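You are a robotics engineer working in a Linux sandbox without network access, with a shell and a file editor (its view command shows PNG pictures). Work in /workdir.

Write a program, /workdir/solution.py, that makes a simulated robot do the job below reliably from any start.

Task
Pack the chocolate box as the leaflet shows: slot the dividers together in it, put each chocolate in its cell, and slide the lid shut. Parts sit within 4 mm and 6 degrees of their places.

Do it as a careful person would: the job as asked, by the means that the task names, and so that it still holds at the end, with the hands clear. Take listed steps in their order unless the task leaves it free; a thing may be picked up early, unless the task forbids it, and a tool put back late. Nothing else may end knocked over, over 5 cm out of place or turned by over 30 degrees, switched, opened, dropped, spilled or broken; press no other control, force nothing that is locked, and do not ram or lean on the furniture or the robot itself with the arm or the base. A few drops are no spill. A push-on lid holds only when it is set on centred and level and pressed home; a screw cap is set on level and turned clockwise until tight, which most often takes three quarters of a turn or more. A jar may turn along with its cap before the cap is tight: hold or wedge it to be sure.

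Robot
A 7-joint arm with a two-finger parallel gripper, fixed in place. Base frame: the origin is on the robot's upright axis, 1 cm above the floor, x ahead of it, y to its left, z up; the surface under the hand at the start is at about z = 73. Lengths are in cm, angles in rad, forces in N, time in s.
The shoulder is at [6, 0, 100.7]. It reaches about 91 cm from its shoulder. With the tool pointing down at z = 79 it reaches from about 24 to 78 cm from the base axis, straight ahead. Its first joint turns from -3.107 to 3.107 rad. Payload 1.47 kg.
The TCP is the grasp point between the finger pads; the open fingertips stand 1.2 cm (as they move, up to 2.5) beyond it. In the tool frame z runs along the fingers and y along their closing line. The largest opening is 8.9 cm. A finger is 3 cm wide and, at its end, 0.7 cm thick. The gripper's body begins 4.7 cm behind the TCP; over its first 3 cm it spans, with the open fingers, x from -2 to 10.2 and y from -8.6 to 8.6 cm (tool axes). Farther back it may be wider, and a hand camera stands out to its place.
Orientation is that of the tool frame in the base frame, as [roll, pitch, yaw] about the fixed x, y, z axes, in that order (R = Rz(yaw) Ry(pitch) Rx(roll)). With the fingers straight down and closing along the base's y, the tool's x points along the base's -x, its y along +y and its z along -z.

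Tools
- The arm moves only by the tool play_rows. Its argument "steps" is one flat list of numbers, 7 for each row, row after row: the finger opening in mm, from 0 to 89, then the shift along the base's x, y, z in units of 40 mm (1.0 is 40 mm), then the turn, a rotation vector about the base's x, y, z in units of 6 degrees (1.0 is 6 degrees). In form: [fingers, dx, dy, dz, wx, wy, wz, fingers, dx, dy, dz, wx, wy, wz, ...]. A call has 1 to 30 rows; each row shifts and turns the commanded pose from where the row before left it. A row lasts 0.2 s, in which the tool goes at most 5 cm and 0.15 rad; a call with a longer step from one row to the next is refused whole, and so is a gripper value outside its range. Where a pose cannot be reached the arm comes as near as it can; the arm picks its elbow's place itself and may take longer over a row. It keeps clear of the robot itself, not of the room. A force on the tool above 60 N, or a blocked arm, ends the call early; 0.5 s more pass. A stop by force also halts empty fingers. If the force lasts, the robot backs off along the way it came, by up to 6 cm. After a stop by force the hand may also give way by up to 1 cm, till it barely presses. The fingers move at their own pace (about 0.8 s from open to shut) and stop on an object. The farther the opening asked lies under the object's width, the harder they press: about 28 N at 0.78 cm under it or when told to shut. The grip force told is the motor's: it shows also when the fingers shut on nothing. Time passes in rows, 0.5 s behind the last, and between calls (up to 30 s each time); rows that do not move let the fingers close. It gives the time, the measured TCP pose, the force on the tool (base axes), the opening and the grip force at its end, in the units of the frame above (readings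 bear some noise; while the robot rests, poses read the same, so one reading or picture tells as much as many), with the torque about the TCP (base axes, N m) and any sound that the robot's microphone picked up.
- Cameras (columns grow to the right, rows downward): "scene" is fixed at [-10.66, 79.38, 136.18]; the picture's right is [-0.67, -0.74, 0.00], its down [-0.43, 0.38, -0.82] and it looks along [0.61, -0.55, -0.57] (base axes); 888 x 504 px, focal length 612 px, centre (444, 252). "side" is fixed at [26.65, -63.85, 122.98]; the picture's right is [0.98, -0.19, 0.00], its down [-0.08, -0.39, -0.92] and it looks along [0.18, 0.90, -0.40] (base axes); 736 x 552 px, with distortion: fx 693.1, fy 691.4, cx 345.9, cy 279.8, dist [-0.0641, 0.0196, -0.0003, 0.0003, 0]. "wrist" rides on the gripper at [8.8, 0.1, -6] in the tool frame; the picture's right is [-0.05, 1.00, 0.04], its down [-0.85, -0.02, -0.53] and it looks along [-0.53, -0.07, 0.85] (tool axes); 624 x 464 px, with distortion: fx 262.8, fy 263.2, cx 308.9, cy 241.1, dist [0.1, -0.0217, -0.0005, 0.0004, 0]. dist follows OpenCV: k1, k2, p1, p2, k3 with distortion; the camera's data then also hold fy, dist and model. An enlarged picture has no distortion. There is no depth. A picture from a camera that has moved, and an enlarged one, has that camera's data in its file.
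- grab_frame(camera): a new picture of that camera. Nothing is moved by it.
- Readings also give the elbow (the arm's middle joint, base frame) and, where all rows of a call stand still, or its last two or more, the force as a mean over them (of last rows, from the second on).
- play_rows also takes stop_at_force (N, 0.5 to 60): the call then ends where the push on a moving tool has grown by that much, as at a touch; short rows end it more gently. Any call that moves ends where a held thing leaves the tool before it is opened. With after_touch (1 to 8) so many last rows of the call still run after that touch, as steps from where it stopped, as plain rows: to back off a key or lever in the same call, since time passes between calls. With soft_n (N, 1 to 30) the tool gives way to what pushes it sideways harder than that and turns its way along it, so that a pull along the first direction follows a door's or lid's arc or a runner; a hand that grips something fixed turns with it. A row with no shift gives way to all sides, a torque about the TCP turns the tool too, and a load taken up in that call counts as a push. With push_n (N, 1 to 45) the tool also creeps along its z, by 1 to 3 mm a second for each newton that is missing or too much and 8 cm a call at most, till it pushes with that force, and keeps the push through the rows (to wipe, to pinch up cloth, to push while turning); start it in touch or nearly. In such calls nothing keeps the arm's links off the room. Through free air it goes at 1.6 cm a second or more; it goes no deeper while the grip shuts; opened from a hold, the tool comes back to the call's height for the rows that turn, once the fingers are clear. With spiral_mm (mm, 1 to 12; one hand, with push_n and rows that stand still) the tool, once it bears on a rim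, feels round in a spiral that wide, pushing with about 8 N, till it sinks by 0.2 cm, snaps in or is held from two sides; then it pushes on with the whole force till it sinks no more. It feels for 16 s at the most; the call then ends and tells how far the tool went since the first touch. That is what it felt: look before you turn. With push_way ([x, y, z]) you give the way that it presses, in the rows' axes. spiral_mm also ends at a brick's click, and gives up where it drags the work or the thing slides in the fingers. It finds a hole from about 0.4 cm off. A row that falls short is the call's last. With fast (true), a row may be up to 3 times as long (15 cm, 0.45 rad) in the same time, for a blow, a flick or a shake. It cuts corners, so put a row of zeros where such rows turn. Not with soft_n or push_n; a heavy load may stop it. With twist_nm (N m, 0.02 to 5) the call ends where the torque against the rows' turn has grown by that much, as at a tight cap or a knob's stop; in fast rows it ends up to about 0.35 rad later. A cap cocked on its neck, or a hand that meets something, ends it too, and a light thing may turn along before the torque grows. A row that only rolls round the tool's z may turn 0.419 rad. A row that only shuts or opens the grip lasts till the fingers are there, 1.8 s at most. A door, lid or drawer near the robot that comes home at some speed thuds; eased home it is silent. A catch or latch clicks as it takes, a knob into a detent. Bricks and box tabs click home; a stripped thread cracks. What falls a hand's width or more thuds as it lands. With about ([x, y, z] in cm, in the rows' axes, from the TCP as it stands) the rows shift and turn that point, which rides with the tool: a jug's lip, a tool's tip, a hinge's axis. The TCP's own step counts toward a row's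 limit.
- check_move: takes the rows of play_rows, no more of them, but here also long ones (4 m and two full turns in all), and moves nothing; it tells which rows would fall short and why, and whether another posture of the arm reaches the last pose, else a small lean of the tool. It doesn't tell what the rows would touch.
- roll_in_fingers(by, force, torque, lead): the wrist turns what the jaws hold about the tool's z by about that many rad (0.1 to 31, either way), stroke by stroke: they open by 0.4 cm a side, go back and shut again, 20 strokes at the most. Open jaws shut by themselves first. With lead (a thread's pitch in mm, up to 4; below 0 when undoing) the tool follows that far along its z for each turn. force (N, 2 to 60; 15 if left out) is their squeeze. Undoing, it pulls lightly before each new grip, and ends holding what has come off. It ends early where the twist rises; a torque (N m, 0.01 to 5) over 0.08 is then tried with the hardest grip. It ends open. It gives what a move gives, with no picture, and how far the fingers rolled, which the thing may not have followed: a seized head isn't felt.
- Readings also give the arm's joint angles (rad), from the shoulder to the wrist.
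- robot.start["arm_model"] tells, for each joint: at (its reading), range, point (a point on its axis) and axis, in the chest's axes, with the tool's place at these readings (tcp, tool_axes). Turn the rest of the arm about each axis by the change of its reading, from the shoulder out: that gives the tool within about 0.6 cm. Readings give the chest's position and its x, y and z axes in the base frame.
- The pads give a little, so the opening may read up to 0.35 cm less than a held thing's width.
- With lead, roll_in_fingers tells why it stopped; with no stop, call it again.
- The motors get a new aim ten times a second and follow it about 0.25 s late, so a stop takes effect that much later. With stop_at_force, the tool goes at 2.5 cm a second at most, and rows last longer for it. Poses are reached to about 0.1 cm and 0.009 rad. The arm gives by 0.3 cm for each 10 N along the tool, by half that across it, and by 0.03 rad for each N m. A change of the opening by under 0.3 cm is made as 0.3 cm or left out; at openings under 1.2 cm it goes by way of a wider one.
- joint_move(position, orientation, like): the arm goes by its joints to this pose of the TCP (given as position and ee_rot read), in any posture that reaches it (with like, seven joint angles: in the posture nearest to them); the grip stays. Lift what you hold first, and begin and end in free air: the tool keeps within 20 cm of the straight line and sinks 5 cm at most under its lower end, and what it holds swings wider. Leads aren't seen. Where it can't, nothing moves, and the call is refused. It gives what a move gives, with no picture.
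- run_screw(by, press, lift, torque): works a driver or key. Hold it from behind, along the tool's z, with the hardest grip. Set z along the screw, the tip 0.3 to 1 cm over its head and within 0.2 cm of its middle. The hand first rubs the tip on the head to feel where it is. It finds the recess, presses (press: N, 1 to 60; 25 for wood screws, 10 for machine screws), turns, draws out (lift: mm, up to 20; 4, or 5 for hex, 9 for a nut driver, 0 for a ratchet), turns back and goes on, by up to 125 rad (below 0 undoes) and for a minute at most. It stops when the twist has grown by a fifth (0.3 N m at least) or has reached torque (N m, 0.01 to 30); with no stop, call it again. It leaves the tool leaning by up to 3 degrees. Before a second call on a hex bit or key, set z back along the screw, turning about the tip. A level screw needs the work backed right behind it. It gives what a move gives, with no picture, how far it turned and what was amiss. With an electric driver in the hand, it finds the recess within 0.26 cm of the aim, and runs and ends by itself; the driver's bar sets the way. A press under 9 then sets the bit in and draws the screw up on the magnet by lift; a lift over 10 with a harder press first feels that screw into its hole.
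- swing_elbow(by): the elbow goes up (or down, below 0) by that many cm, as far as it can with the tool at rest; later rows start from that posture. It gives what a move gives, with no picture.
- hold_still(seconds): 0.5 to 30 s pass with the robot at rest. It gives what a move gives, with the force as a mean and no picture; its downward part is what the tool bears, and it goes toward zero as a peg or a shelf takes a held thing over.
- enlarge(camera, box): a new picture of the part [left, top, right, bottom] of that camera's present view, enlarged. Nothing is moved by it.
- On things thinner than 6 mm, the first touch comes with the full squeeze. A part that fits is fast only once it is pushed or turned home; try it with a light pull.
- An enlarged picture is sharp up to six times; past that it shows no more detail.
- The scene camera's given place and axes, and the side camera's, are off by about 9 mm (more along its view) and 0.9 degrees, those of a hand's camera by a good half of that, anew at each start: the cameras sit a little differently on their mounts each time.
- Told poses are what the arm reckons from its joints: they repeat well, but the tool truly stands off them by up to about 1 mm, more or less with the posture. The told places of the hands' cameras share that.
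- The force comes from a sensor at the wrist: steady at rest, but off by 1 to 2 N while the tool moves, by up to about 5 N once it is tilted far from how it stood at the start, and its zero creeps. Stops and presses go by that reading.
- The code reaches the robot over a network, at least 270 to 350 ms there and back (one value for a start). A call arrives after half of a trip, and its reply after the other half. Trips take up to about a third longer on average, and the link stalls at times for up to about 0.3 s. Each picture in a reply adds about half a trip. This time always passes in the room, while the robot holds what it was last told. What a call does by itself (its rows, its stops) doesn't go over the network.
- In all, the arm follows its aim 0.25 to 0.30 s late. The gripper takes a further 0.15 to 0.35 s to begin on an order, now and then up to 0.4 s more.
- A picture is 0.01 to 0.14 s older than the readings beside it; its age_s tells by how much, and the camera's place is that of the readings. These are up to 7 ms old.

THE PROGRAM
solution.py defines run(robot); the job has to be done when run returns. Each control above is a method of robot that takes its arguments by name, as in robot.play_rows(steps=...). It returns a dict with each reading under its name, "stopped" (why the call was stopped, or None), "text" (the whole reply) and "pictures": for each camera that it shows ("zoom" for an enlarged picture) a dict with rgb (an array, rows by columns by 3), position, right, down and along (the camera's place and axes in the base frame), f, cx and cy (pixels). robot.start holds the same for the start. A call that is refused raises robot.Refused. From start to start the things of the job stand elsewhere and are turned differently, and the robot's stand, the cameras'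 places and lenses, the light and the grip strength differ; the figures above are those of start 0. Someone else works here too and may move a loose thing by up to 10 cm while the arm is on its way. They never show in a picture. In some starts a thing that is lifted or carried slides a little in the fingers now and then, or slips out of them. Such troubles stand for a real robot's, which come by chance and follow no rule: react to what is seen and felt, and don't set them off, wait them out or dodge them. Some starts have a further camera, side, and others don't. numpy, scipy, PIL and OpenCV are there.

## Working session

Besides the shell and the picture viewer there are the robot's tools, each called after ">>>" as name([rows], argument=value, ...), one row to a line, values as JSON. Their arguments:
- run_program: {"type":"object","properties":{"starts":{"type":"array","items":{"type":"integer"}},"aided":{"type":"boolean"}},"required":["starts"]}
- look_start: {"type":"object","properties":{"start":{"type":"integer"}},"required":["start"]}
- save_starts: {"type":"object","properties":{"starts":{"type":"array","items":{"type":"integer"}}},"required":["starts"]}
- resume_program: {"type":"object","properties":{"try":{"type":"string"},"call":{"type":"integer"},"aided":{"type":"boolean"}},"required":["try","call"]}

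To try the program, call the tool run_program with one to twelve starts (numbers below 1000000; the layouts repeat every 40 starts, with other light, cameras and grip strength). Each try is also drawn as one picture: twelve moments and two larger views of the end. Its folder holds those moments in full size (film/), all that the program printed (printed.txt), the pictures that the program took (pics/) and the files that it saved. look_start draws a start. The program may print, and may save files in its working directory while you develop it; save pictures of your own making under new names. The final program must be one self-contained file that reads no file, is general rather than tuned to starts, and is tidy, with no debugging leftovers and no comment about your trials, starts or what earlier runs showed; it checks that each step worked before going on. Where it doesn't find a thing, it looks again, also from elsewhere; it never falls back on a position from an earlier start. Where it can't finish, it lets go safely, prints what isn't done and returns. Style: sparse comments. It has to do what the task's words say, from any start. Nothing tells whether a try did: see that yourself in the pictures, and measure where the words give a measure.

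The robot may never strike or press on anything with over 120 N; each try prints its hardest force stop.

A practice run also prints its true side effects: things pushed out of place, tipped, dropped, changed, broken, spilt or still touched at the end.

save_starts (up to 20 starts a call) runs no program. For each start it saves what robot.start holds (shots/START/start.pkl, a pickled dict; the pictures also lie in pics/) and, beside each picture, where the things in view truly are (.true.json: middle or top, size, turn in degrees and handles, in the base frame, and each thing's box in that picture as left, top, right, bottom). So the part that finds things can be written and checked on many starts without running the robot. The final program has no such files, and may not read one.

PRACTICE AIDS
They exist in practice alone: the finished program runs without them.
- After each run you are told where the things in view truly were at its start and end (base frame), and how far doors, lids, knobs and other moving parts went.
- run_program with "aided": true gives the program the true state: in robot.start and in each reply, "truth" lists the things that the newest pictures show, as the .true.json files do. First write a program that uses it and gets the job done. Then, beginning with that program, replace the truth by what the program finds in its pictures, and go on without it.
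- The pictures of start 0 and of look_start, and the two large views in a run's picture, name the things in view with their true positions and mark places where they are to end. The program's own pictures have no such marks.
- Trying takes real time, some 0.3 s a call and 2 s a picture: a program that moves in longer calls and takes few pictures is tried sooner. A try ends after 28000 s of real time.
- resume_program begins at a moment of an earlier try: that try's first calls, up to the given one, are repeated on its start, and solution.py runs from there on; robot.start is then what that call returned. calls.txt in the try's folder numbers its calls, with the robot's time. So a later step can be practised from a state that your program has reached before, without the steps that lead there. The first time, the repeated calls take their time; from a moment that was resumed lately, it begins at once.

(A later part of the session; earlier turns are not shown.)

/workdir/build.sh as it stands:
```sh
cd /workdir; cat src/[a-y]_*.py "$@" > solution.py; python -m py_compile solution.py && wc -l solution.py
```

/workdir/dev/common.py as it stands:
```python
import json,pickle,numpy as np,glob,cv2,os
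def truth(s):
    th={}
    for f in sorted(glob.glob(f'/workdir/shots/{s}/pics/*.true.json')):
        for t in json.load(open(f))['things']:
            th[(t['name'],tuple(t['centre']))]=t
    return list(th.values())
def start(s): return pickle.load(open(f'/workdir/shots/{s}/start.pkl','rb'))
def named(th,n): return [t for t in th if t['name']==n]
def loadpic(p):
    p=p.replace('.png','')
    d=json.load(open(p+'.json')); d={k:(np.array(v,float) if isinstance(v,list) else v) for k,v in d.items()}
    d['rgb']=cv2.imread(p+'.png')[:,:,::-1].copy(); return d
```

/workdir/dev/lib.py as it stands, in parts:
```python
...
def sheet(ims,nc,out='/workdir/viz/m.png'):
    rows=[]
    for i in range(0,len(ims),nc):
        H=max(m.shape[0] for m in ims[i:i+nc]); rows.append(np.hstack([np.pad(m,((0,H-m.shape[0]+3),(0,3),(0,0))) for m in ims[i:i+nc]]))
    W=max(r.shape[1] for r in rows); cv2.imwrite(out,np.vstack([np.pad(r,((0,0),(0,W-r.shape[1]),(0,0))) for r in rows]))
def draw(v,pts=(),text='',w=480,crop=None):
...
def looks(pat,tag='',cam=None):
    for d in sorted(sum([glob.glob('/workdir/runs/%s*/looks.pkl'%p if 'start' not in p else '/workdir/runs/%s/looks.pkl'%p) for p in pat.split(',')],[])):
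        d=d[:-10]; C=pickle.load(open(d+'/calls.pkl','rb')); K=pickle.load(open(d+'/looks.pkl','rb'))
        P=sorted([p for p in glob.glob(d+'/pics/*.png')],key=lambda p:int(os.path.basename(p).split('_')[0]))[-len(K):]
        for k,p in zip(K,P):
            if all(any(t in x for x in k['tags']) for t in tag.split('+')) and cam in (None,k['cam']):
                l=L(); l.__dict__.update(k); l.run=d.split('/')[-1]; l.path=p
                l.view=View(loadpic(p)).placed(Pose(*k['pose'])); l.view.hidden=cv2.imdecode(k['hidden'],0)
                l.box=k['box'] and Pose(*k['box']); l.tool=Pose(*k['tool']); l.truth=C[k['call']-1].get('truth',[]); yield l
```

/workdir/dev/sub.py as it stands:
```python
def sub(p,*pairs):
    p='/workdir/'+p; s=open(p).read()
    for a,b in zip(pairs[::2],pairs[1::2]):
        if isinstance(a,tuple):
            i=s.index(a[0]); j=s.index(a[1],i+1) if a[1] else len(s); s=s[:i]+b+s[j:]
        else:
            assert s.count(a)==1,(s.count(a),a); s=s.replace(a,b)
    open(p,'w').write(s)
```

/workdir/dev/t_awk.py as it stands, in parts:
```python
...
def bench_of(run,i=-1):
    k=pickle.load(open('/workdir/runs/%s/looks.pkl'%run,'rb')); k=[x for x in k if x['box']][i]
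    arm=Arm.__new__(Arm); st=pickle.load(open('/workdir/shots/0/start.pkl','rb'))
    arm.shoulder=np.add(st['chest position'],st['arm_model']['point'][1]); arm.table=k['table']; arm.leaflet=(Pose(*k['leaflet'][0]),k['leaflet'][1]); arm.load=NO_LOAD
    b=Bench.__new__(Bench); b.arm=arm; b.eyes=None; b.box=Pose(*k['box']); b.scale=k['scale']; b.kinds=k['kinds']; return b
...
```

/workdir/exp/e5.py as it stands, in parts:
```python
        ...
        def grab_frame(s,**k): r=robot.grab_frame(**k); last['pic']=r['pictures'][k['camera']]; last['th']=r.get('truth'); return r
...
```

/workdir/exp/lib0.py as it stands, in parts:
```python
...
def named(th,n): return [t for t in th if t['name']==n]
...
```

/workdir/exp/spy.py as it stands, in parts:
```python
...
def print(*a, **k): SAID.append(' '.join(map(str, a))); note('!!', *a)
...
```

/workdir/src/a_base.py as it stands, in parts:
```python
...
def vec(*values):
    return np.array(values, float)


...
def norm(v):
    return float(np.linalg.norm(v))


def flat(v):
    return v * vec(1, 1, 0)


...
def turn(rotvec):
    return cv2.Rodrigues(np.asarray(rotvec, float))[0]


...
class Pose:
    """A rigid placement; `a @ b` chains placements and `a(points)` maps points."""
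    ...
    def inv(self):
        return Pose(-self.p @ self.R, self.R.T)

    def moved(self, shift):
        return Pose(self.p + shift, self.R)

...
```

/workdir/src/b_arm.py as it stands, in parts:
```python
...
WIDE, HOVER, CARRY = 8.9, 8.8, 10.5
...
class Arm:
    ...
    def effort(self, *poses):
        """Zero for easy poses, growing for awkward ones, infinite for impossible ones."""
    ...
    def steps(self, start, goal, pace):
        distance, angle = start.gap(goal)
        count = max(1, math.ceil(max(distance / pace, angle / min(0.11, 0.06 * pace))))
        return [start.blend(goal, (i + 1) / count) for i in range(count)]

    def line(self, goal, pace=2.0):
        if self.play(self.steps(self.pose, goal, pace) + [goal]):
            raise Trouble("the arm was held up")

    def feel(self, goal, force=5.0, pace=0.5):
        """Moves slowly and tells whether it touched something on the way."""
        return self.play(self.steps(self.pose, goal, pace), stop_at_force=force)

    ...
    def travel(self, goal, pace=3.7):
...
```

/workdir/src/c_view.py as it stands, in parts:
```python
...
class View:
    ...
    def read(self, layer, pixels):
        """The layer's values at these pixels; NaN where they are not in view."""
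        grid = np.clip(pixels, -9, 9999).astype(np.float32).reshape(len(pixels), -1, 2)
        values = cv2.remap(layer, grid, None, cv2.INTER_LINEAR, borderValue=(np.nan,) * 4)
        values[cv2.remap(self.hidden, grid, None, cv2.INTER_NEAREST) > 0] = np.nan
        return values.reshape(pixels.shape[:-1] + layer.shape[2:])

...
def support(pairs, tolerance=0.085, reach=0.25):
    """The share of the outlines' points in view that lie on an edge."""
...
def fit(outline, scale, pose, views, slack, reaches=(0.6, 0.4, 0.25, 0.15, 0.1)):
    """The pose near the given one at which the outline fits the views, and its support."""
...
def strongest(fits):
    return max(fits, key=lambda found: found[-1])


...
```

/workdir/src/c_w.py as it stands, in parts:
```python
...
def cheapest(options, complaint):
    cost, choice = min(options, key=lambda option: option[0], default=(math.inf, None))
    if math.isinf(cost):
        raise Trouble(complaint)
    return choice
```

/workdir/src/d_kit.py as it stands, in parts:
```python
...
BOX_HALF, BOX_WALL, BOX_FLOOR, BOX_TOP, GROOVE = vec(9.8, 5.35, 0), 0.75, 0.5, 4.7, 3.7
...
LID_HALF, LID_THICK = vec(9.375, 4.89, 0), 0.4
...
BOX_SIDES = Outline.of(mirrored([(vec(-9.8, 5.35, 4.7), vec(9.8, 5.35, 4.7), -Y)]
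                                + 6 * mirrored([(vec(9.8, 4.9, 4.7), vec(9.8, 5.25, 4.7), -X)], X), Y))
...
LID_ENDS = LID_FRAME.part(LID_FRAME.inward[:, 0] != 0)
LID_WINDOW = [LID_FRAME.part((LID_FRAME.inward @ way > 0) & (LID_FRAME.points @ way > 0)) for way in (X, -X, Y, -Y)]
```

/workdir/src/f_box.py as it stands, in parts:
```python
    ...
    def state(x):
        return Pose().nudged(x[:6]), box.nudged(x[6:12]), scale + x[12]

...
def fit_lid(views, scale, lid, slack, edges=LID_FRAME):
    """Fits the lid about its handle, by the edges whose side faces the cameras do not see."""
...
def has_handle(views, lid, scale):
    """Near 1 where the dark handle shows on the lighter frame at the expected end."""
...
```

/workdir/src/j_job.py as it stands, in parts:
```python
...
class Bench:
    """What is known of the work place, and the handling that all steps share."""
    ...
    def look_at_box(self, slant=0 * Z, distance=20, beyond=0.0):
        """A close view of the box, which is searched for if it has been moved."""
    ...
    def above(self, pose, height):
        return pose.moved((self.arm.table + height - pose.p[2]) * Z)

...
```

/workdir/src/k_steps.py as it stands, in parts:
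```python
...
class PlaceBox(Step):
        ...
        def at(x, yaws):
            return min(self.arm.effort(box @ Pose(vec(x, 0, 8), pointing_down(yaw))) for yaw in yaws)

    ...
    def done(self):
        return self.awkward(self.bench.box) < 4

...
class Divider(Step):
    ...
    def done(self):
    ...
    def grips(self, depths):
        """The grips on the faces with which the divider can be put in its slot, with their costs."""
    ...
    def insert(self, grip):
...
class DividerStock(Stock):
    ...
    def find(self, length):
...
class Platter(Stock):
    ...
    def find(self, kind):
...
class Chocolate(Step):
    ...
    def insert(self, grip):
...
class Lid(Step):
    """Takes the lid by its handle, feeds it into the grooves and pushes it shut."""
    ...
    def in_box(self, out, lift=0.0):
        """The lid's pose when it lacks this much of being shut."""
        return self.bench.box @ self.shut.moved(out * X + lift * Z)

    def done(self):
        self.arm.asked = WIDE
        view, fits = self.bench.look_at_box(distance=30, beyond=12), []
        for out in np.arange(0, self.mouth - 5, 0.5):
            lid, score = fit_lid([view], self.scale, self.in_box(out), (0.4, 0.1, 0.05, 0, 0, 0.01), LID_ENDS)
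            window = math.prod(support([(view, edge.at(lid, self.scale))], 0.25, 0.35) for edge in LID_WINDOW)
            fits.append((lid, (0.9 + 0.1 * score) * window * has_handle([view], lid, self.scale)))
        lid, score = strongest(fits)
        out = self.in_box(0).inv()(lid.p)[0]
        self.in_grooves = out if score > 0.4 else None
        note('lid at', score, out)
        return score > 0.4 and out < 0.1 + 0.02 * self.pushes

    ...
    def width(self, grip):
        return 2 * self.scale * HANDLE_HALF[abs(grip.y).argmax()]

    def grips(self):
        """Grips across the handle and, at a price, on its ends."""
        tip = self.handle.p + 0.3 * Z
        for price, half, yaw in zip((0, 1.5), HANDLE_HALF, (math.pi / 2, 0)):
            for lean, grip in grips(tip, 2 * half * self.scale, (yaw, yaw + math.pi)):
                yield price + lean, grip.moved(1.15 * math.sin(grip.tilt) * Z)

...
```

```bash
cd /workdir/dev && cat > t_lidstat.py <<'E'
import sys,glob,pickle,re,numpy as np
for pat in sys.argv[1:]:
  for d in sorted(glob.glob('/workdir/runs/%s*'%pat)):
    N=open(d+'/notes.txt').read().split('\n'); C=pickle.load(open(d+'/calls.pkl','rb')); out=[]; free=None
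    def box(i):
        for c in C[i-1:]:
            for t in c.get('truth') or []:
                if t['name']=='chocolate box' and c['name'] in('enlarge','grab_frame'): return np.array(t['centre'])
    def lidout(i):
        th=C[i-1].get('truth') or []; b=[t for t in th if t['name']=='chocolate box']; l=[t for t in th if t['name']=='sliding lid']
        return np.linalg.norm(np.subtract(b[0]['centre'],l[0]['centre'])[:2])-.31 if b and l else -9
    last=None
    for n in N:
        w=n.split()
        if len(w)<2: continue
        i=int(w[0][1:]) if w[0][1:].isdigit() else 0
        if n.find('lid grip')>0: out.append('G%.0f/%.0f'%(float(w[3]),float(w[4]))); free=None
        elif w[1]=='shoved':
            if free is None: free=[c for c in C[:i] if c['name']=='hold_still'][-1]['force'][2]
            f=[c for c in C[:i] if c['name']=='play_rows'][-1]['force'][2]-free
            out.append('%.1f@%.1fN'%(-float(w[3][1:]),f))
        elif ' lid at ' in n: 
            b=box(i); mv='' if last is None or b is None else ' m%.1f'%np.linalg.norm(b-last); last=b
            out.append('[%s %.1f t%.1f%s]'%(w[3],float(w[4]),lidout(i),mv))
        elif w[1]=='lowered': out.append('v')
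        elif 'lid blocked' in n: out.append('X'); free=None
    if out: print(d.split('/')[-1][:3]+'/'+d.split('start')[1],' '.join(out).replace('-0.0@','0@').replace('0.0@','0@')[:190])
E
python t_lidstat.py 028 032 038 042
```

```text
028/21 G1/10 0.1@-0.5N 0@-0.5N 0@-0.4N [1.00 10.1 t10.1] [0.99 0.7 t0.7 m1.3] [1.00 0.0 t0.0 m0.6]
028/23 G1/10 0.3@-1.5N 0@-1.6N 0@1.0N [1.00 10.9 t10.8] [0.97 0.0 t0.1 m0.7]
028/24 G1/5 0.1@-0.4N 0@-0.3N 0@-0.1N [0.000 0.0 t9.7] G1/0 [0.000 0.0 t9.7 m0.0] G1/0 [0.000 0.1 t9.7 m0.0] G1/0 [0.000 0.1 t9.7 m0.0] G1/0 [0.000 0.1 t9.7 m0.0] G1/0 [0.000 0.1 t9.7 m0.0] G1/0 [0
028/25 G1/0 0.2@-1.7N 0.4@-0.8N 1.9@-0.5N 2.9@0.6N [1.00 12.1 t12.1] [1.00 8.6 t8.7 m9.3] [0.96 -0.1 t0.1 m0.6]
028/26 [0.000 0.1 t27.9] G5/0 0.7@-2.1N 3.1@-2.7N 3.2@-2.4N 1.4@-0.6N [0.12 8.3 t15.2 m8.5] G1/0 0@-0.4N 0@0.0N [1.00 8.6 t8.7 m0.1] [1.00 0.0 t0.1 m0.7]
028/27 G1/0 0.2@-0.4N 0@-0.2N 0.4@0.3N [0.000 0.1 t10.0] G1/0 [0.09 8.3 t9.9 m0.0] G1/0 [0.12 7.9 t9.8 m0.0] G1/0 [0.000 0.1 t9.8 m0.0] G1/0 [0.12 7.9 t9.7 m0.1] G1/0 [0.15 8.3 t9.7 m0.1] G1/0 [0.2
028/28 G1/0 0@-0.8N 0@0.8N 0@1.6N [1.00 10.6 t10.6] [1.00 8.2 t8.2 m8.9] [0.96 -0.0 t0.1 m0.7]
028/29 G1/0 0@-1.2N 0@-1.3N 0@-1.5N [1.00 10.4 t10.4] [0.97 0.6 t0.6 m1.2] [1.00 0.0 t0.1 m0.6]
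028/30 G5/15 0@-1.2N 0@-0.9N 0@-1.4N [1.00 10.6 t10.7] [0.99 0.0 t0.1 m0.6]
028/31 G1/0 0.1@-0.8N 0@-0.7N 0@0.4N [0.93 9.4 t9.5] [0.97 0.0 t0.1 m0.6]
028/32 G1/0 0@-0.4N 0@-0.3N 0@-0.3N [1.00 9.6 t9.6] [0.96 1.1 t1.1 m1.7] [1.00 0.1 t-0.0 m0.6]
028/33 G1/0 1.3@-1.1N X 0.2@-1.5N 0@-2.5N -0.2@-1.4N 0.3@-1.2N [0.96 11.1 t11.1] [0.96 -0.0 t0.0 m0.6]
032/15 G1/5 0.6@-1.0N v 2.1@2.1N 0.5@1.5N 0@0.7N [0.48 13.1 t13.3] [0.96 0.6 t1.7 m2.3] [0.96 0.2 t0.3 m0.0]
032/20 [0.000 0.1 t30.2] G5/30 0.2@-0.7N v 0.2@2.1N 0.7@2.1N 2.0@0.2N [0.91 13.3 t13.5 m3.1] [1.00 4.9 t4.9 m5.5] [0.99 -0.0 t0.1 m0.7]
032/25 G1/0 0@0.3N 0@0.8N 0@1.1N 0.1@3.1N [1.00 10.0 t10.1] [0.96 -0.0 t0.1 m0.6]
032/27 G1/0 0.1@0.5N 0@0.7N 0.1@0.4N 0@0.6N [1.00 9.3 t9.4] [0.99 0.0 t0.1 m0.7]
032/34 G1/0 0.1@0.0N 0@0.4N 0@1.2N 0@0.4N [1.00 9.6 t9.7] [0.96 -0.0 t0.1 m0.7]
032/37 G1/0 0.3@0.6N 0@0.5N 0@-0.7N v 0.6@1.6N [1.00 10.4 t10.4] [1.00 0.3 t0.4 m1.1] [1.00 0.1 t0.1 m0.6]
032/38 G1/5 [0.000 0.1 t21.5] G1/0 [0.000 0.1 t21.5 m0.0] G1/0 [0.000 0.1 t21.5 m0.0] G1/0 0@0.4N 0@0.3N 0@0.2N 0@0.7N [1.00 10.0 t10.0 m0.1] [0.99 0.0 t0.1 m0.8]
032/39 G1/0 0@-0.2N 0@-0.2N 0@0.1N 0.2@2.5N [1.00 9.5 t9.5] [0.96 -0.0 t-0.0 m0.7]
038/40 G5/15 0.4@-0.1N 0.1@0.0N 0.3@1.4N 0.8@1.2N [0.12 7.8 t13.0] [0.96 -0.1 t0.1 m0.8]
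038/41 G5/3 0.5@0.6N 1.3@0.8N 2.1@0.8N 2.2@0.7N [0.08 7.5 t16.2] G1/0 0@0.0N 0.1@0.1N 0.8@2.0N [1.00 10.5 t10.5 m0.9] [0.96 -0.0 t0.1 m0.9]
038/43 G1/15 1.5@0.1N X 0@-0.1N 1.5@0.5N X 0@-0.3N 0@-0.1N 0@-0.3N 0@0.0N 0@0.3N [1.00 9.6 t9.7] [0.96 -0.0 t0.1 m1.0]
038/44 G5/20 [0.000 13.0 t29.9] G5/20 0@-0.6N v 0@1.2N 0.1@2.2N 1.4@0.9N [1.00 12.3 t12.4 m1.5] [0.96 1.1 t1.3 m2.2] [0.96 -0.0 t0.1 m0.9]
038/46 [0.000 0.1 t25.4] G5/10 0@0.2N 0@0.1N 0@0.4N 0@0.8N [1.00 10.3 t10.4 m0.0] [1.00 0.0 t0.1 m0.9]
038/47 G1/20 0@-0.2N 0@-0.5N v 0@2.3N 1.1@1.1N [1.00 10.6 t10.6] [1.00 0.0 t0.0 m1.0]
038/48 G1/0 0@-0.6N 0@-0.1N 0@0.6N 0@1.1N [1.00 10.1 t10.2] [0.96 -0.0 t0.0 m0.9]
038/49 G1/0 0.1@0.1N 0@0.3N 0@0.5N 0.7@1.9N [1.00 11.1 t11.2] [0.96 -0.1 t0.1 m1.1]
038/50 G1/10 0@-0.1N 0@0.2N 1.5@0.7N 2.2@1.1N [0.12 7.5 t14.3] [1.00 12.2 t12.3 m13.4] [0.96 2.9 t3.0 m4.2] [0.99 0.0 t0.1 m1.0]
038/53 G1/0 0@0.0N 0@0.1N 0@0.7N 0@1.2N [1.00 10.4 t10.4] [0.99 0.0 t0.1 m1.0]
042/3 G1/15 0@-0.4N 0@0.1N 0@-0.6N 0@0.0N [1.00 9.6 t9.6] [0.99 0.0 t0.1 m0.9]
042/54 G1/0 0@-0.5N 0@-0.3N 0@2.5N 0@1.3N [1.00 9.3 t9.3] [0.97 0.0 t-0.0 m1.0]
042/55 G1/0 v 0@1.6N 0@3.5N 0@1.3N [0.92 12.6 t12.6] [1.00 0.4 t0.4 m1.3] [1.00 0.0 t0.1 m0.9]
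042/57 G1/0 0@0.4N 0@0.4N 0@0.7N 0@0.6N [1.00 9.2 t9.3] [1.00 0.0 t0.1 m0.8]
042/58 G5/0 0@-0.2N 0@0.6N 0@0.6N 1.1@0.2N [1.00 10.7 t10.7] [0.97 -0.0 t0.1 m1.0]
042/59 G1/15 0@0.2N 0@0.6N 0@0.6N 0.1@0.5N [1.00 9.8 t9.8] [0.97 -0.0 t0.1 m1.1]
042/60 [0.000 0.1 t30.4] G5/30 0.3@-0.6N 0@-0.1N 0@1.1N 0.2@3.1N [1.00 10.7 t10.7 m0.5] [0.98 0.0 t0.0 m0.9]
042/61 G1/10 0@-0.5N 0.1@-0.1N 0@0.5N 0@0.5N [1.00 10.2 t10.3] [0.98 -0.0 t0.1 m0.9]
042/63 G5/9 [0.002 0.6 t3.3] G1/0 0.7@-0.7N v 1.1@3.1N 1.8@2.7N 0.5@2.3N [0.42 12.9 t14.7 m4.2]
042/64 G1/5 0.3@-0.1N 0@1.1N 0.6@1.3N 0@0.2N [1.00 10.5 t10.4] [1.00 0.0 t0.1 m1.0]
042/65 G1/0 -0.1@-0.3N 0.1@0.8N 0@0.7N 0@0.4N [1.00 10.0 t10.0] [0.96 -0.0 t0.1 m0.9]
```

```bash
cd /workdir && cat > dev/mkresume.py <<'E'
import sys,pickle,numpy as np
# usage: mkresume.py run:call ... -> exp/state.py
def plain(v):
    if isinstance(v,np.ndarray): return v.tolist()
    if isinstance(v,(list,tuple)): return [plain(u) for u in v]
    if isinstance(v,dict): return {k:plain(u) for k,u in v.items()}
    return float(v) if isinstance(v,np.floating) else str(v) if isinstance(v,np.str_) else v
st=pickle.load(open('/workdir/shots/0/start.pkl','rb')); S=[]
for a in sys.argv[1:]:
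    run,call=a.split(':'); call=int(call); d='/workdir/runs/'+run
    K=pickle.load(open(d+'/looks.pkl','rb')); C=pickle.load(open(d+'/calls.pkl','rb'))
    k=[k for k in K if k['call']>call][0]
    S.append(plain(dict(at=C[call-1]['position'],**{n:k[n] for n in ('box','scale','table','kinds','fix','leaflet')})))
open('/workdir/exp/state.py','w').write('''

STATES = %r
def resumed(robot):
    S = min(STATES, key=lambda s: norm(np.subtract(s['at'], robot.start['position'])))
    pics = {n: robot.grab_frame(camera=n)['pictures'][n] for n in S['fix']}
    robot.start = dict(robot.start, pictures=pics, arm_model=dict(point=%r))
    b = Bench(robot); b.box = Pose(*S['box']); b.scale = S['scale']; b.arm.table = S['table']; b.kinds = S['kinds']; b.station = b.box.p
    b.eyes.correction = {n: Pose(*p) for n, p in S['fix'].items()}; b.arm.leaflet = Pose(*S['leaflet'][0]), np.array(S['leaflet'][1])
    b.arm.asked = b.arm.opening
    return b
'''%(S,plain(st['arm_model']['point'])))
E
for r in 038_start50 038_start41 032_start20 028_start28 028_start25 038_start40; do echo $r $(grep " lid at " runs/$r/notes.txt | cut -c1-30 | tr '\n' ';'); done; sed -n '526,529p' runs/042_start63/calls.txt | cut -c1-100
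cd dev; cat > t_droop.py <<'E'
from lib import *
from multiprocessing import Pool
def one(run):
  res=[]
  for l in looks(run,'Lid.done','wrist'):
    b=named(l.truth,'chocolate box'); t=named(l.truth,'sliding lid')
    if not(b and t): continue
    tr=norm(flat(vec(*b[0]['centre'])-vec(*t[0]['centre'])))-.31
    if not 10.7<tr<17.5 or norm(flat(l.box.p-vec(*b[0]['centre'])))>1: continue
    s=l.scale; box,bs=fit(BOX_SIDES,s,l.box,[l.view],(0.5, 0.5, 0.1, 0, 0, 0.04)); mouth=(2*9.8-.75)*s
    shut=Pose(s*vec(BOX_WALL-BOX_HALF[0]+LID_HALF[0],0,GROOVE+LID_THICK)); o=[]
    for play in (0,.14,.2,.26):
        fits=[]
        for out in np.arange(8,mouth-1.9,.5):
            d=mouth-out; pivot=s*vec(9.8,0,GROOVE); ang=play/d*(d<9.4*s)
            g=box@Pose(pivot,turn(Y*ang))@Pose(-pivot)@shut.moved(out*X)
            lid,score=fit_lid([l.view],s,g,(0.4,0.1,0.05,0,0.01*(play>0),0.01),LID_ENDS)
            w=math.prod(support([(l.view,e.at(lid,s))],.25,.35) for e in LID_WINDOW)
            fits.append((lid,(.9+.1*score)*w*has_handle([l.view],lid,s)))
        lid,sc=strongest(fits); o.append('%.2f/%.1f'%(sc,(box@shut).inv()(lid.p)[0]))
    res.append('%s %d true %.1f depth %.1f tilt %s dz %.2f box %.2f | %s'%(run,l.call,tr,mouth-tr,t[0]['tilt'],t[0]['centre'][2]-b[0]['centre'][2]-2.37*s,bs,' '.join(o)))
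  return res[:3]
for r in Pool(4).map(one,'042_start63 038_start50 038_start41 038_start40 032_start20 032_start15 028_start26 038_start44 042_start55 028_start25'.split()): print('\n'.join(r))
E
OMP_NUM_THREADS=1 OPENBLAS_NUM_THREADS=1 python t_droop.py; sed -n '/^def fit_lid/,$p' ../src/f_box.py
```

```text
038_start50 #397 lid at 0.12 7.45;#414 lid at 1.00 12.23;#426 lid at 0.96 2.93;#433 lid at 0.99 0.015;
038_start41 #408 lid at 0.08 7.47;#437 lid at 1.00 10.46;#445 lid at 0.96 -0.04;
032_start20 #350 lid at 0.000 0.05;#414 lid at 0.91 13.34;#426 lid at 1.00 4.87;#434 lid at 0.99 -0.000;
028_start28 #383 lid at 1.00 10.58;#395 lid at 1.00 8.20;#403 lid at 0.96 -0.02;
028_start25 #389 lid at 1.00 12.05;#401 lid at 1.00 8.57;#409 lid at 0.96 -0.07;
038_start40 #411 lid at 0.12 7.79;#423 lid at 0.96 -0.06;
526 1089.6 s enlarge
527 1091.6 s play_rows
528 1093.6 s play_rows
529 1096.5 s play_rows
042_start63 530 true 14.7 depth 3.9 tilt 1 dz -0.14 box 1.00 | 0.42/12.9 0.42/12.9 0.42/12.9 0.42/12.9
042_start63 542 true 14.8 depth 3.8 tilt 4 dz -0.74 box 0.61 | 0.04/11.8 0.06/12.0 0.06/12.0 0.05/12.0
042_start63 544 true 14.8 depth 3.8 tilt 4 dz -0.74 box 0.90 | 0.19/12.8 0.19/12.8 0.73/14.6 0.74/14.6
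038_start50 397 true 14.3 depth 4.2 tilt 1 dz -0.13 box 1.00 | 0.06/11.7 0.00/8.4 0.21/12.9 0.21/12.9
038_start50 414 true 12.3 depth 6.2 tilt 1 dz -0.03 box 1.00 | 1.00/12.2 0.98/12.2 0.49/12.2 0.49/12.2
038_start41 408 true 16.2 depth 1.9 tilt 3 dz -0.38 box 0.95 | 0.00/8.3 0.00/8.3 0.00/8.3 0.00/8.3
038_start40 411 true 13.0 depth 5.7 tilt 1 dz -0.06 box 1.00 | 0.12/7.8 0.11/7.8 0.11/7.8 0.11/7.8
032_start20 414 true 13.5 depth 4.9 tilt 1 dz -0.12 box 1.00 | 0.91/13.3 0.99/13.4 0.91/13.4 0.00/8.5
032_start15 399 true 13.3 depth 4.9 tilt 1 dz -0.09 box 0.95 | 0.48/13.1 0.63/13.1 0.00/8.3 0.51/13.1
028_start26 370 true 15.2 depth 2.9 tilt 2 dz -0.18 box 1.00 | 0.16/15.2 0.13/8.3 0.13/8.3 0.13/8.3
038_start44 411 true 12.4 depth 6.3 tilt 1 dz -0.04 box 1.00 | 1.00/12.3 0.98/12.3 0.49/12.3 0.49/12.3

028_start25 389 true 12.1 depth 5.9 tilt 1 dz -0.06 box 1.00 | 1.00/12.0 0.98/12.1 0.49/12.1 0.94/12.5
def fit_lid(views, scale, lid, slack, edges=LID_FRAME):
    """Fits the lid about its handle, by the edges whose side faces the cameras do not see."""
    pivot = Pose(scale * flat(HANDLE))
    sights = [unit(lid.inv()(view.pose.p) - edges.points) for view in views]
    sharp = [edges.part((edges.inward * sight).sum(1) > -0.25 * sight[:, 2]) for sight in sights]

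    def placed(x):
        return (lid @ pivot).nudged(x) @ pivot.inv()

    def scene(x):
        return [(view, outline.at(placed(x), scale)) for view, outline in zip(views, sharp)]

    best = adjust(scene, slack, (0.5, 0.35, 0.25, 0.15, 0.1))
    return placed(best), support(scene(best))


def lid_in(views, centre, radius, scale):
    """The best fit of a lid that lies round the centre, at about its height, and its support."""
    plan, fits = Plan(centre, radius + 12, 0.3), [(Pose(centre), 0)]
    for view in views:
        for guess in plan.search([view], LID_FRAME, scale, [centre[2]], np.arange(0, 180, 3) * DEG, 4):
            for pose in (guess, guess.reversed()):
                pose, score = fit(LID_FRAME, scale, pose, views, (1, 1, 1, 0.15, 0.1, 0.1),
                                  (1.2, 1, 0.8, 0.6, 0.4, 0.25, 0.15, 0.1))
                fits.append((pose, score * has_handle(views, pose, scale)))
    return strongest(fits)


def has_handle(views, lid, scale):
    """Near 1 where the dark handle shows on the lighter frame at the expected end."""
    def red(points):
        values = np.concatenate([view.sample(view.colour, lid(scale * points))[:, 0] for view in views])
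        return np.median(values[np.isfinite(values)]) if np.isfinite(values).any() else math.nan

    handle, frame = HANDLE + lattice((-0.3, 0.3), range(-2, 3)), lattice((8.8, 9.1), (-3.9, -3.4, 3.4, 3.9))
    return float(np.clip(np.nan_to_num(1 - red(handle) / (red(frame) + 1)) / 0.12, 0, 1))
```

```bash
cd /workdir/dev && python - <<'E'
from lib import *
ims=[]
for run,c in (('042_start63',530),('038_start50',397),('038_start40',411),('042_start63',542)):
    for l in looks(run,'Lid.done','wrist'):
        if l.call==c: ims.append(draw(l.view,[],'%s %d'%(run,c),500)); break
sheet(ims,2)
E
```

```text
(no output)
```

View /workdir/viz/m.png

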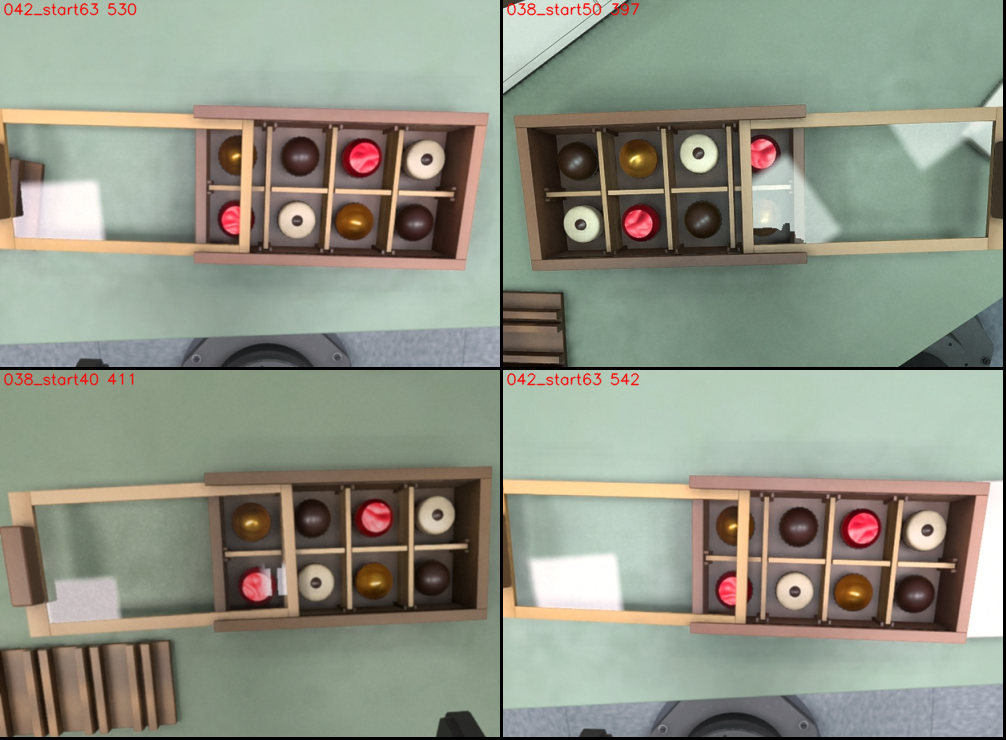

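```bash
cd /workdir && python - <<'E'
import sys; sys.path.insert(0,'dev')
from sub import sub
sub('src/k_steps.py',
'''        view, fits = self.bench.look_at_box(distance=30, beyond=12), []
        for out in np.arange(0, self.mouth - 5, 0.5):
''','''        beyond = 17 if self.in_grooves is None else max(12, self.in_grooves + 1)
        view, fits = self.bench.look_at_box(distance=30, beyond=beyond), []
        for out in np.arange(0, self.mouth - 3, 0.5):
''')
E
python dev/mkresume.py 042_start63:527 038_start50:394 028_start28:380 032_start20:411
cat > exp/pushtest.py <<'E'


def run(robot):
    bench = resumed(robot); arm = bench.arm; lid = Lid(bench)
    lid.done()
    for mode in MODES:
        out, before = lid.in_grooves, bench.box
        if out is None or out < 5: break
        grip = cheapest([(3 * cost + arm.effort(lid.in_box(0) @ grip, lid.in_box(out) @ grip), grip.moved(0.3 * Z))
                         for cost, grip in lid.grips() if abs(grip.y[0]) > 0.5], "")
        arm.asked = lid.width(grip) + 1.6
        arm.travel(bench.above(lid.in_box(out) @ grip, CARRY))
        low = -0.3 if mode == 'rise' else 0
        arm.feel(lid.in_box(out, low) @ grip); f0 = np.array(arm.reply['force'])
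        if mode == 'flat': arm.feel(lid.in_box(out - 2.3) @ grip, 15, 0.35)
        if mode == 'rise': arm.feel(lid.in_box(out - 2.3, 0.2) @ grip, 15, 0.35)
        if mode == 'brisk': arm.play([lid.in_box(out - 2.3) @ grip] * 2)
        f = (np.array(arm.reply['force']) - f0) @ bench.box.R
        arm.line(arm.pose.moved(0.6 * bench.box.x))
        lid.done()
        builtins.print(mode, 'out %.1f -> %.1f' % (out, lid.in_grooves or -9), 'box', np.round(before.inv()(bench.box.p), 2), 'f', np.round(f, 1))
    print('end')
MODES = 'flat rise flat rise brisk flat rise'.split()
E
bash build.sh exp/state.py exp/pushtest.py exp/spy.py; sed -n '392,397p' runs/038_start50/calls.txt
```

```text
2239 solution.py
392 758.3 s play_rows
393 758.7 s enlarge
394 760.6 s play_rows
395 762.8 s play_rows
396 765.7 s play_rows
397 766.1 s enlarge
```

>>> resume_program(try="042_start63", call=527)

```text
start 63: the program ran to its end; ended at 1196 s after 55 calls; force stops 0; side effects: none; picture: runs/043_start63/film.png
truly, at the start (base frame, cm): chocolate box middle [31.3, 46.3, 76.3], turned 123.0 degrees; long divider middle [8.0, 67.6, 76.0], turned 50.0 degrees; short divider middle [7.9, 64.8, 76.0], turned -141.0 degrees; short divider middle [10.2, 61.8, 76.0], turned -141.0 degrees; short divider middle [11.2, 60.0, 76.0], turned -144.0 degrees; dark chocolate truffle middle [55.6, 21.9, 75.9], turned 36.0 degrees; gold foil praline middle [51.4, 32.0, 76.0], turned -104.0 degrees; white chocolate praline middle [50.9, 26.2, 75.6], turned -89.0 degrees; red foil praline middle [60.1, 20.2, 75.7], turned -94.0 degrees; white chocolate praline middle [55.6, 32.2, 75.6], turned -116.0 degrees; red foil praline middle [47.1, 30.6, 75.7], turned -88.0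 degrees; dark chocolate truffle middle [64.1, 24.0, 75.9], turned 164.0 degrees; gold foil praline middle [58.8, 25.6, 76.0], turned -136.0 degrees; sliding lid middle [61.6, 49.6, 76.2], turned -51.0 degrees; divider block middle [9.1, 63.3, 74.7], turned -51.0 degrees
truly, at the end (base frame, cm): chocolate box middle [39.6, 40.1, 76.3], turned 141.0 degrees; long divider middle [39.6, 40.1, 75.9], turned 141.0 degrees; short divider middle [36.0, 43.0, 75.9], turned -129.0 degrees; short divider middle [39.6, 40.1, 75.9], turned -129.0 degrees; short divider middle [43.1, 37.2, 75.9], turned 51.0 degrees; dark chocolate truffle middle [43.4, 34.1, 75.8], turned 100.0 degrees; gold foil praline middle [35.6, 46.3, 75.9], turned -22.0 degrees; white chocolate praline middle [36.3, 39.9, 75.5], turned -67.0 degrees; red foil praline middle [32.7, 42.7, 75.6], turned -102.0 degrees; white chocolate praline middle [46.2, 37.7, 75.5], turned -139.0 degrees; red foil praline middle [42.7, 40.6, 75.6], turned -67.0 degrees; dark chocolate truffle middle [39.3, 43.4, 75.8], turned -176.0 degrees; gold foil praline middle [39.7, 37.1, 75.9], turned -116.0 degrees; sliding lid middle [32.9, 45.7, 78.6], turned 140.0 degrees; chocolate platter middle [55.9, 26.2, 74.3], turned -37.0 degrees; divider block middle [11.3, 62.2, 74.7], turned -49.0 degrees
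flat out 14.7 -> 14.3 box [-1.36 -0.03 -0.03] f [ 0.5 -0.3 -0.1]
rise out 14.3 -> 13.4 box [-0.87 -0.01  0.02] f [-0.2 -0.1  0.5]
flat out 13.4 -> 13.1 box [-1.44 -0.11 -0.03] f [ 0.4 -0.   0.2]
rise out 13.1 -> 12.1 box [-0.76 -0.08  0.01] f [0.5 0.3 0.4]
brisk out 12.1 -> 11.0 box [-0.67 -0.   -0.01] f [ 0.3 -0.   0.5]
flat out 11.0 -> 10.0 box [-0.68 -0.02  0.01] f [0.9 0.1 0.2]
rise out 10.0 -> 8.3 box [ 0.01 -0.01  0.04] f [0.1 0.5 0. ]
0 troubles; end
```

```bash
cd /workdir && cat > exp/pushtest.py <<'E'


def run(robot):
    bench = resumed(robot); arm = bench.arm; lid = Lid(bench)
    lid.done(); first = lid.in_grooves
    def go(out, way, stroke, rise, pace):
        before = bench.box
        grip = cheapest([(3 * cost + arm.effort(lid.in_box(0) @ grip, lid.in_box(out) @ grip), grip)
                         for cost, grip in lid.grips() if abs(grip.y[0]) > 0.5], "")
        arm.asked = lid.width(grip) + 1.6
        arm.travel(bench.above(lid.in_box(out) @ grip, CARRY))
        arm.feel(lid.in_box(out, -0.1) @ grip)
        s, poses = np.sign(way), [arm.pose]
        for x in np.arange(0, abs(way) - 0.3, stroke):
            for dx, z in ((0.4, -0.1), (0.7 + stroke, rise - 0.1), (0.3 + stroke, rise - 0.1)):
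                poses += arm.steps(poses[-1], lid.in_box(out + s * (x + dx), z) @ grip, pace)
                poses += poses[-1:]
        arm.play(poses[1:], stop_at_force=15)
        lid.in_grooves = None; lid.done()
        builtins.print(stroke, rise, pace, 'out %.1f -> %.1f' % (out, lid.in_grooves or -9), 'box %.1f' % before.inv()(bench.box.p)[0])
    for mode in ((1.0, 0.9, 0.35), (2.0, 0.9, 0.35), (1.0, 0.45, 0.35), (0.67, 0.9, 0.35), (4.0, 0.9, 0.35), (4.0, 0.0, 0.35)):
        if lid.in_grooves is None: break
        go(lid.in_grooves, -4, *mode)
        if lid.in_grooves is None: break
        if first - lid.in_grooves > 0.8: go(lid.in_grooves, first - lid.in_grooves - 0.3, 0.7, 0.8, 0.35)
    print('end')
E
bash build.sh exp/state.py exp/pushtest.py exp/spy.py
```

```text
2242 solution.py
```

>>> resume_program(try="042_start63", call=527)

```text
start 63: the program ran to its end; ended at 1352 s after 89 calls; force stops 0; side effects: none; picture: runs/044_start63/film.png
truly, at the start (base frame, cm): chocolate box middle [31.3, 46.3, 76.3], turned 123.0 degrees; long divider middle [8.0, 67.6, 76.0], turned 50.0 degrees; short divider middle [7.9, 64.8, 76.0], turned -141.0 degrees; short divider middle [10.2, 61.8, 76.0], turned -141.0 degrees; short divider middle [11.2, 60.0, 76.0], turned -144.0 degrees; dark chocolate truffle middle [55.6, 21.9, 75.9], turned 36.0 degrees; gold foil praline middle [51.4, 32.0, 76.0], turned -104.0 degrees; white chocolate praline middle [50.9, 26.2, 75.6], turned -89.0 degrees; red foil praline middle [60.1, 20.2, 75.7], turned -94.0 degrees; white chocolate praline middle [55.6, 32.2, 75.6], turned -116.0 degrees; red foil praline middle [47.1, 30.6, 75.7], turned -88.0 degrees; dark chocolate truffle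 middle [64.1, 24.0, 75.9], turned 164.0 degrees; gold foil praline middle [58.8, 25.6, 76.0], turned -136.0 degrees; sliding lid middle [61.6, 49.6, 76.2], turned -51.0 degrees; divider block middle [9.1, 63.3, 74.7], turned -51.0 degrees
truly, at the end (base frame, cm): chocolate box middle [40.6, 39.6, 76.3], turned 142.0 degrees; long divider middle [40.6, 39.6, 75.9], turned 142.0 degrees; short divider middle [37.0, 42.4, 75.9], turned -128.0 degrees; short divider middle [40.6, 39.7, 75.9], turned -128.0 degrees; short divider middle [44.2, 36.8, 75.9], turned 52.0 degrees; dark chocolate truffle middle [44.4, 33.8, 75.8], turned 101.0 degrees; gold foil praline middle [36.1, 46.0, 75.9], turned -21.0 degrees; white chocolate praline middle [36.9, 39.7, 75.5], turned -66.0 degrees; red foil praline middle [33.3, 42.4, 75.6], turned -101.0 degrees; white chocolate praline middle [46.9, 37.6, 75.5], turned -138.0 degrees; red foil praline middle [43.3, 40.4, 75.6], turned -66.0 degrees; dark chocolate truffle middle [40.0, 43.1, 75.8], turned -175.0 degrees; gold foil praline middle [40.4, 36.9, 75.9], turned -115.0 degrees; sliding lid middle [29.2, 48.7, 78.5], turned 141.0 degrees; chocolate platter middle [56.7, 25.6, 74.3], turned -39.0 degrees; divider block middle [11.3, 62.2, 74.7], turned -49.0 degrees
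1.0 0.9 0.35 out 14.6 -> 11.4 box -0.9
0.7 0.8 0.35 out 11.4 -> 14.0 box 0.1
2.0 0.9 0.35 out 14.0 -> 10.8 box -0.9
0.7 0.8 0.35 out 10.8 -> 14.1 box 0.1
1.0 0.45 0.35 out 14.1 -> 11.1 box -1.2
0.7 0.8 0.35 out 11.1 -> 14.3 box 0.2
0.67 0.9 0.35 out 14.3 -> 10.7 box -0.4
0.7 0.8 0.35 out 10.7 -> 13.9 box 0.1
4.0 0.9 0.35 out 13.9 -> 11.2 box -1.5
0.7 0.8 0.35 out 11.2 -> 13.9 box 0.0
4.0 0.0 0.35 out 13.9 -> 12.3 box -2.6
0.7 0.8 0.35 out 12.3 -> 14.2 box 0.1
0 troubles; end
```

>>> resume_program(try="038_start50", call=394)

```text
start 50: the program ran to its end; ended at 1008 s after 86 calls; force stops 0; side effects: none; picture: runs/045_start50/film.png
truly, at the start (base frame, cm): chocolate box middle [43.0, 45.2, 75.5], turned -83.0 degrees; long divider middle [16.7, 62.7, 74.6], turned 65.0 degrees; short divider middle [23.7, 60.6, 75.2], turned -86.0 degrees; short divider middle [27.5, 60.9, 75.2], turned -86.0 degrees; short divider middle [29.7, 61.7, 75.2], turned -87.0 degrees; dark chocolate truffle middle [47.6, 17.1, 75.1], turned 53.0 degrees; gold foil praline middle [57.1, 11.9, 75.3], turned -87.0 degrees; white chocolate praline middle [52.2, 13.6, 74.9], turned -174.0 degrees; red foil praline middle [62.0, 7.4, 75.0], turned 82.0 degrees; white chocolate praline middle [53.8, 19.0, 74.9], turned -136.0 degrees; red foil praline middle [64.8, 12.5, 75.0], turned -79.0 degrees; dark chocolate truffle middle [48.9, 22.4, 75.1], turned -119.0 degrees; gold foil praline middle [59.5, 16.6, 75.3], turned -23.0 degrees; sliding lid middle [69.5, 35.9, 75.4], turned -53.0 degrees; chocolate platter middle [55.3, 16.7, 73.5], turned -32.0 degrees; lid rest middle [69.7, 31.9, 73.8], turned -65.0 degrees
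truly, at the end (base frame, cm): chocolate box middle [40.4, 58.3, 75.5], turned -80.0 degrees; long divider middle [40.4, 58.3, 75.1], turned 100.0 degrees; short divider middle [41.2, 53.8, 75.1], turned -170.0 degrees; short divider middle [40.4, 58.3, 75.1], turned -170.0 degrees; short divider middle [39.6, 62.8, 75.1], turned -170.0 degrees; dark chocolate truffle middle [41.7, 64.9, 75.0], turned 88.0 degrees; gold foil praline middle [42.4, 60.5, 75.1], turned -98.0 degrees; white chocolate praline middle [43.4, 56.0, 74.7], turned -177.0 degrees; red foil praline middle [37.7, 59.9, 74.8], turned 81.0 degrees; white chocolate praline middle [37.1, 64.3, 74.7], turned -179.0 degrees; red foil praline middle [43.9, 51.5, 74.8], turned 50.0 degrees; dark chocolate truffle middle [38.6, 55.2, 75.0], turned -132.0 degrees; gold foil praline middle [39.4, 50.8, 75.1], turned 20.0 degrees; sliding lid middle [42.7, 44.6, 77.8], turned -80.0 degrees; divider block middle [25.6, 60.8, 74.0], turned 4.0 degrees; chocolate box leaflet middle [56.1, 68.0, 85.8], turned -52.0 degrees
1.0 0.9 0.35 out 14.1 -> 10.8 box -0.7
0.7 0.8 0.35 out 10.8 -> 13.4 box 0.2
2.0 0.9 0.35 out 13.4 -> 10.5 box -1.3
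0.7 0.8 0.35 out 10.5 -> 13.7 box 0.2
1.0 0.45 0.35 out 13.7 -> 11.2 box -1.4
0.7 0.8 0.35 out 11.2 -> 13.7 box 0.1
0.67 0.9 0.35 out 13.7 -> 10.0 box -0.4
0.7 0.8 0.35 out 10.0 -> 13.9 box 0.2
4.0 0.9 0.35 out 13.9 -> 12.6 box -2.6
0.7 0.8 0.35 out 12.6 -> 13.9 box 0.1
4.0 0.0 0.35 out 13.9 -> 13.5 box -3.8
0 troubles; end
```

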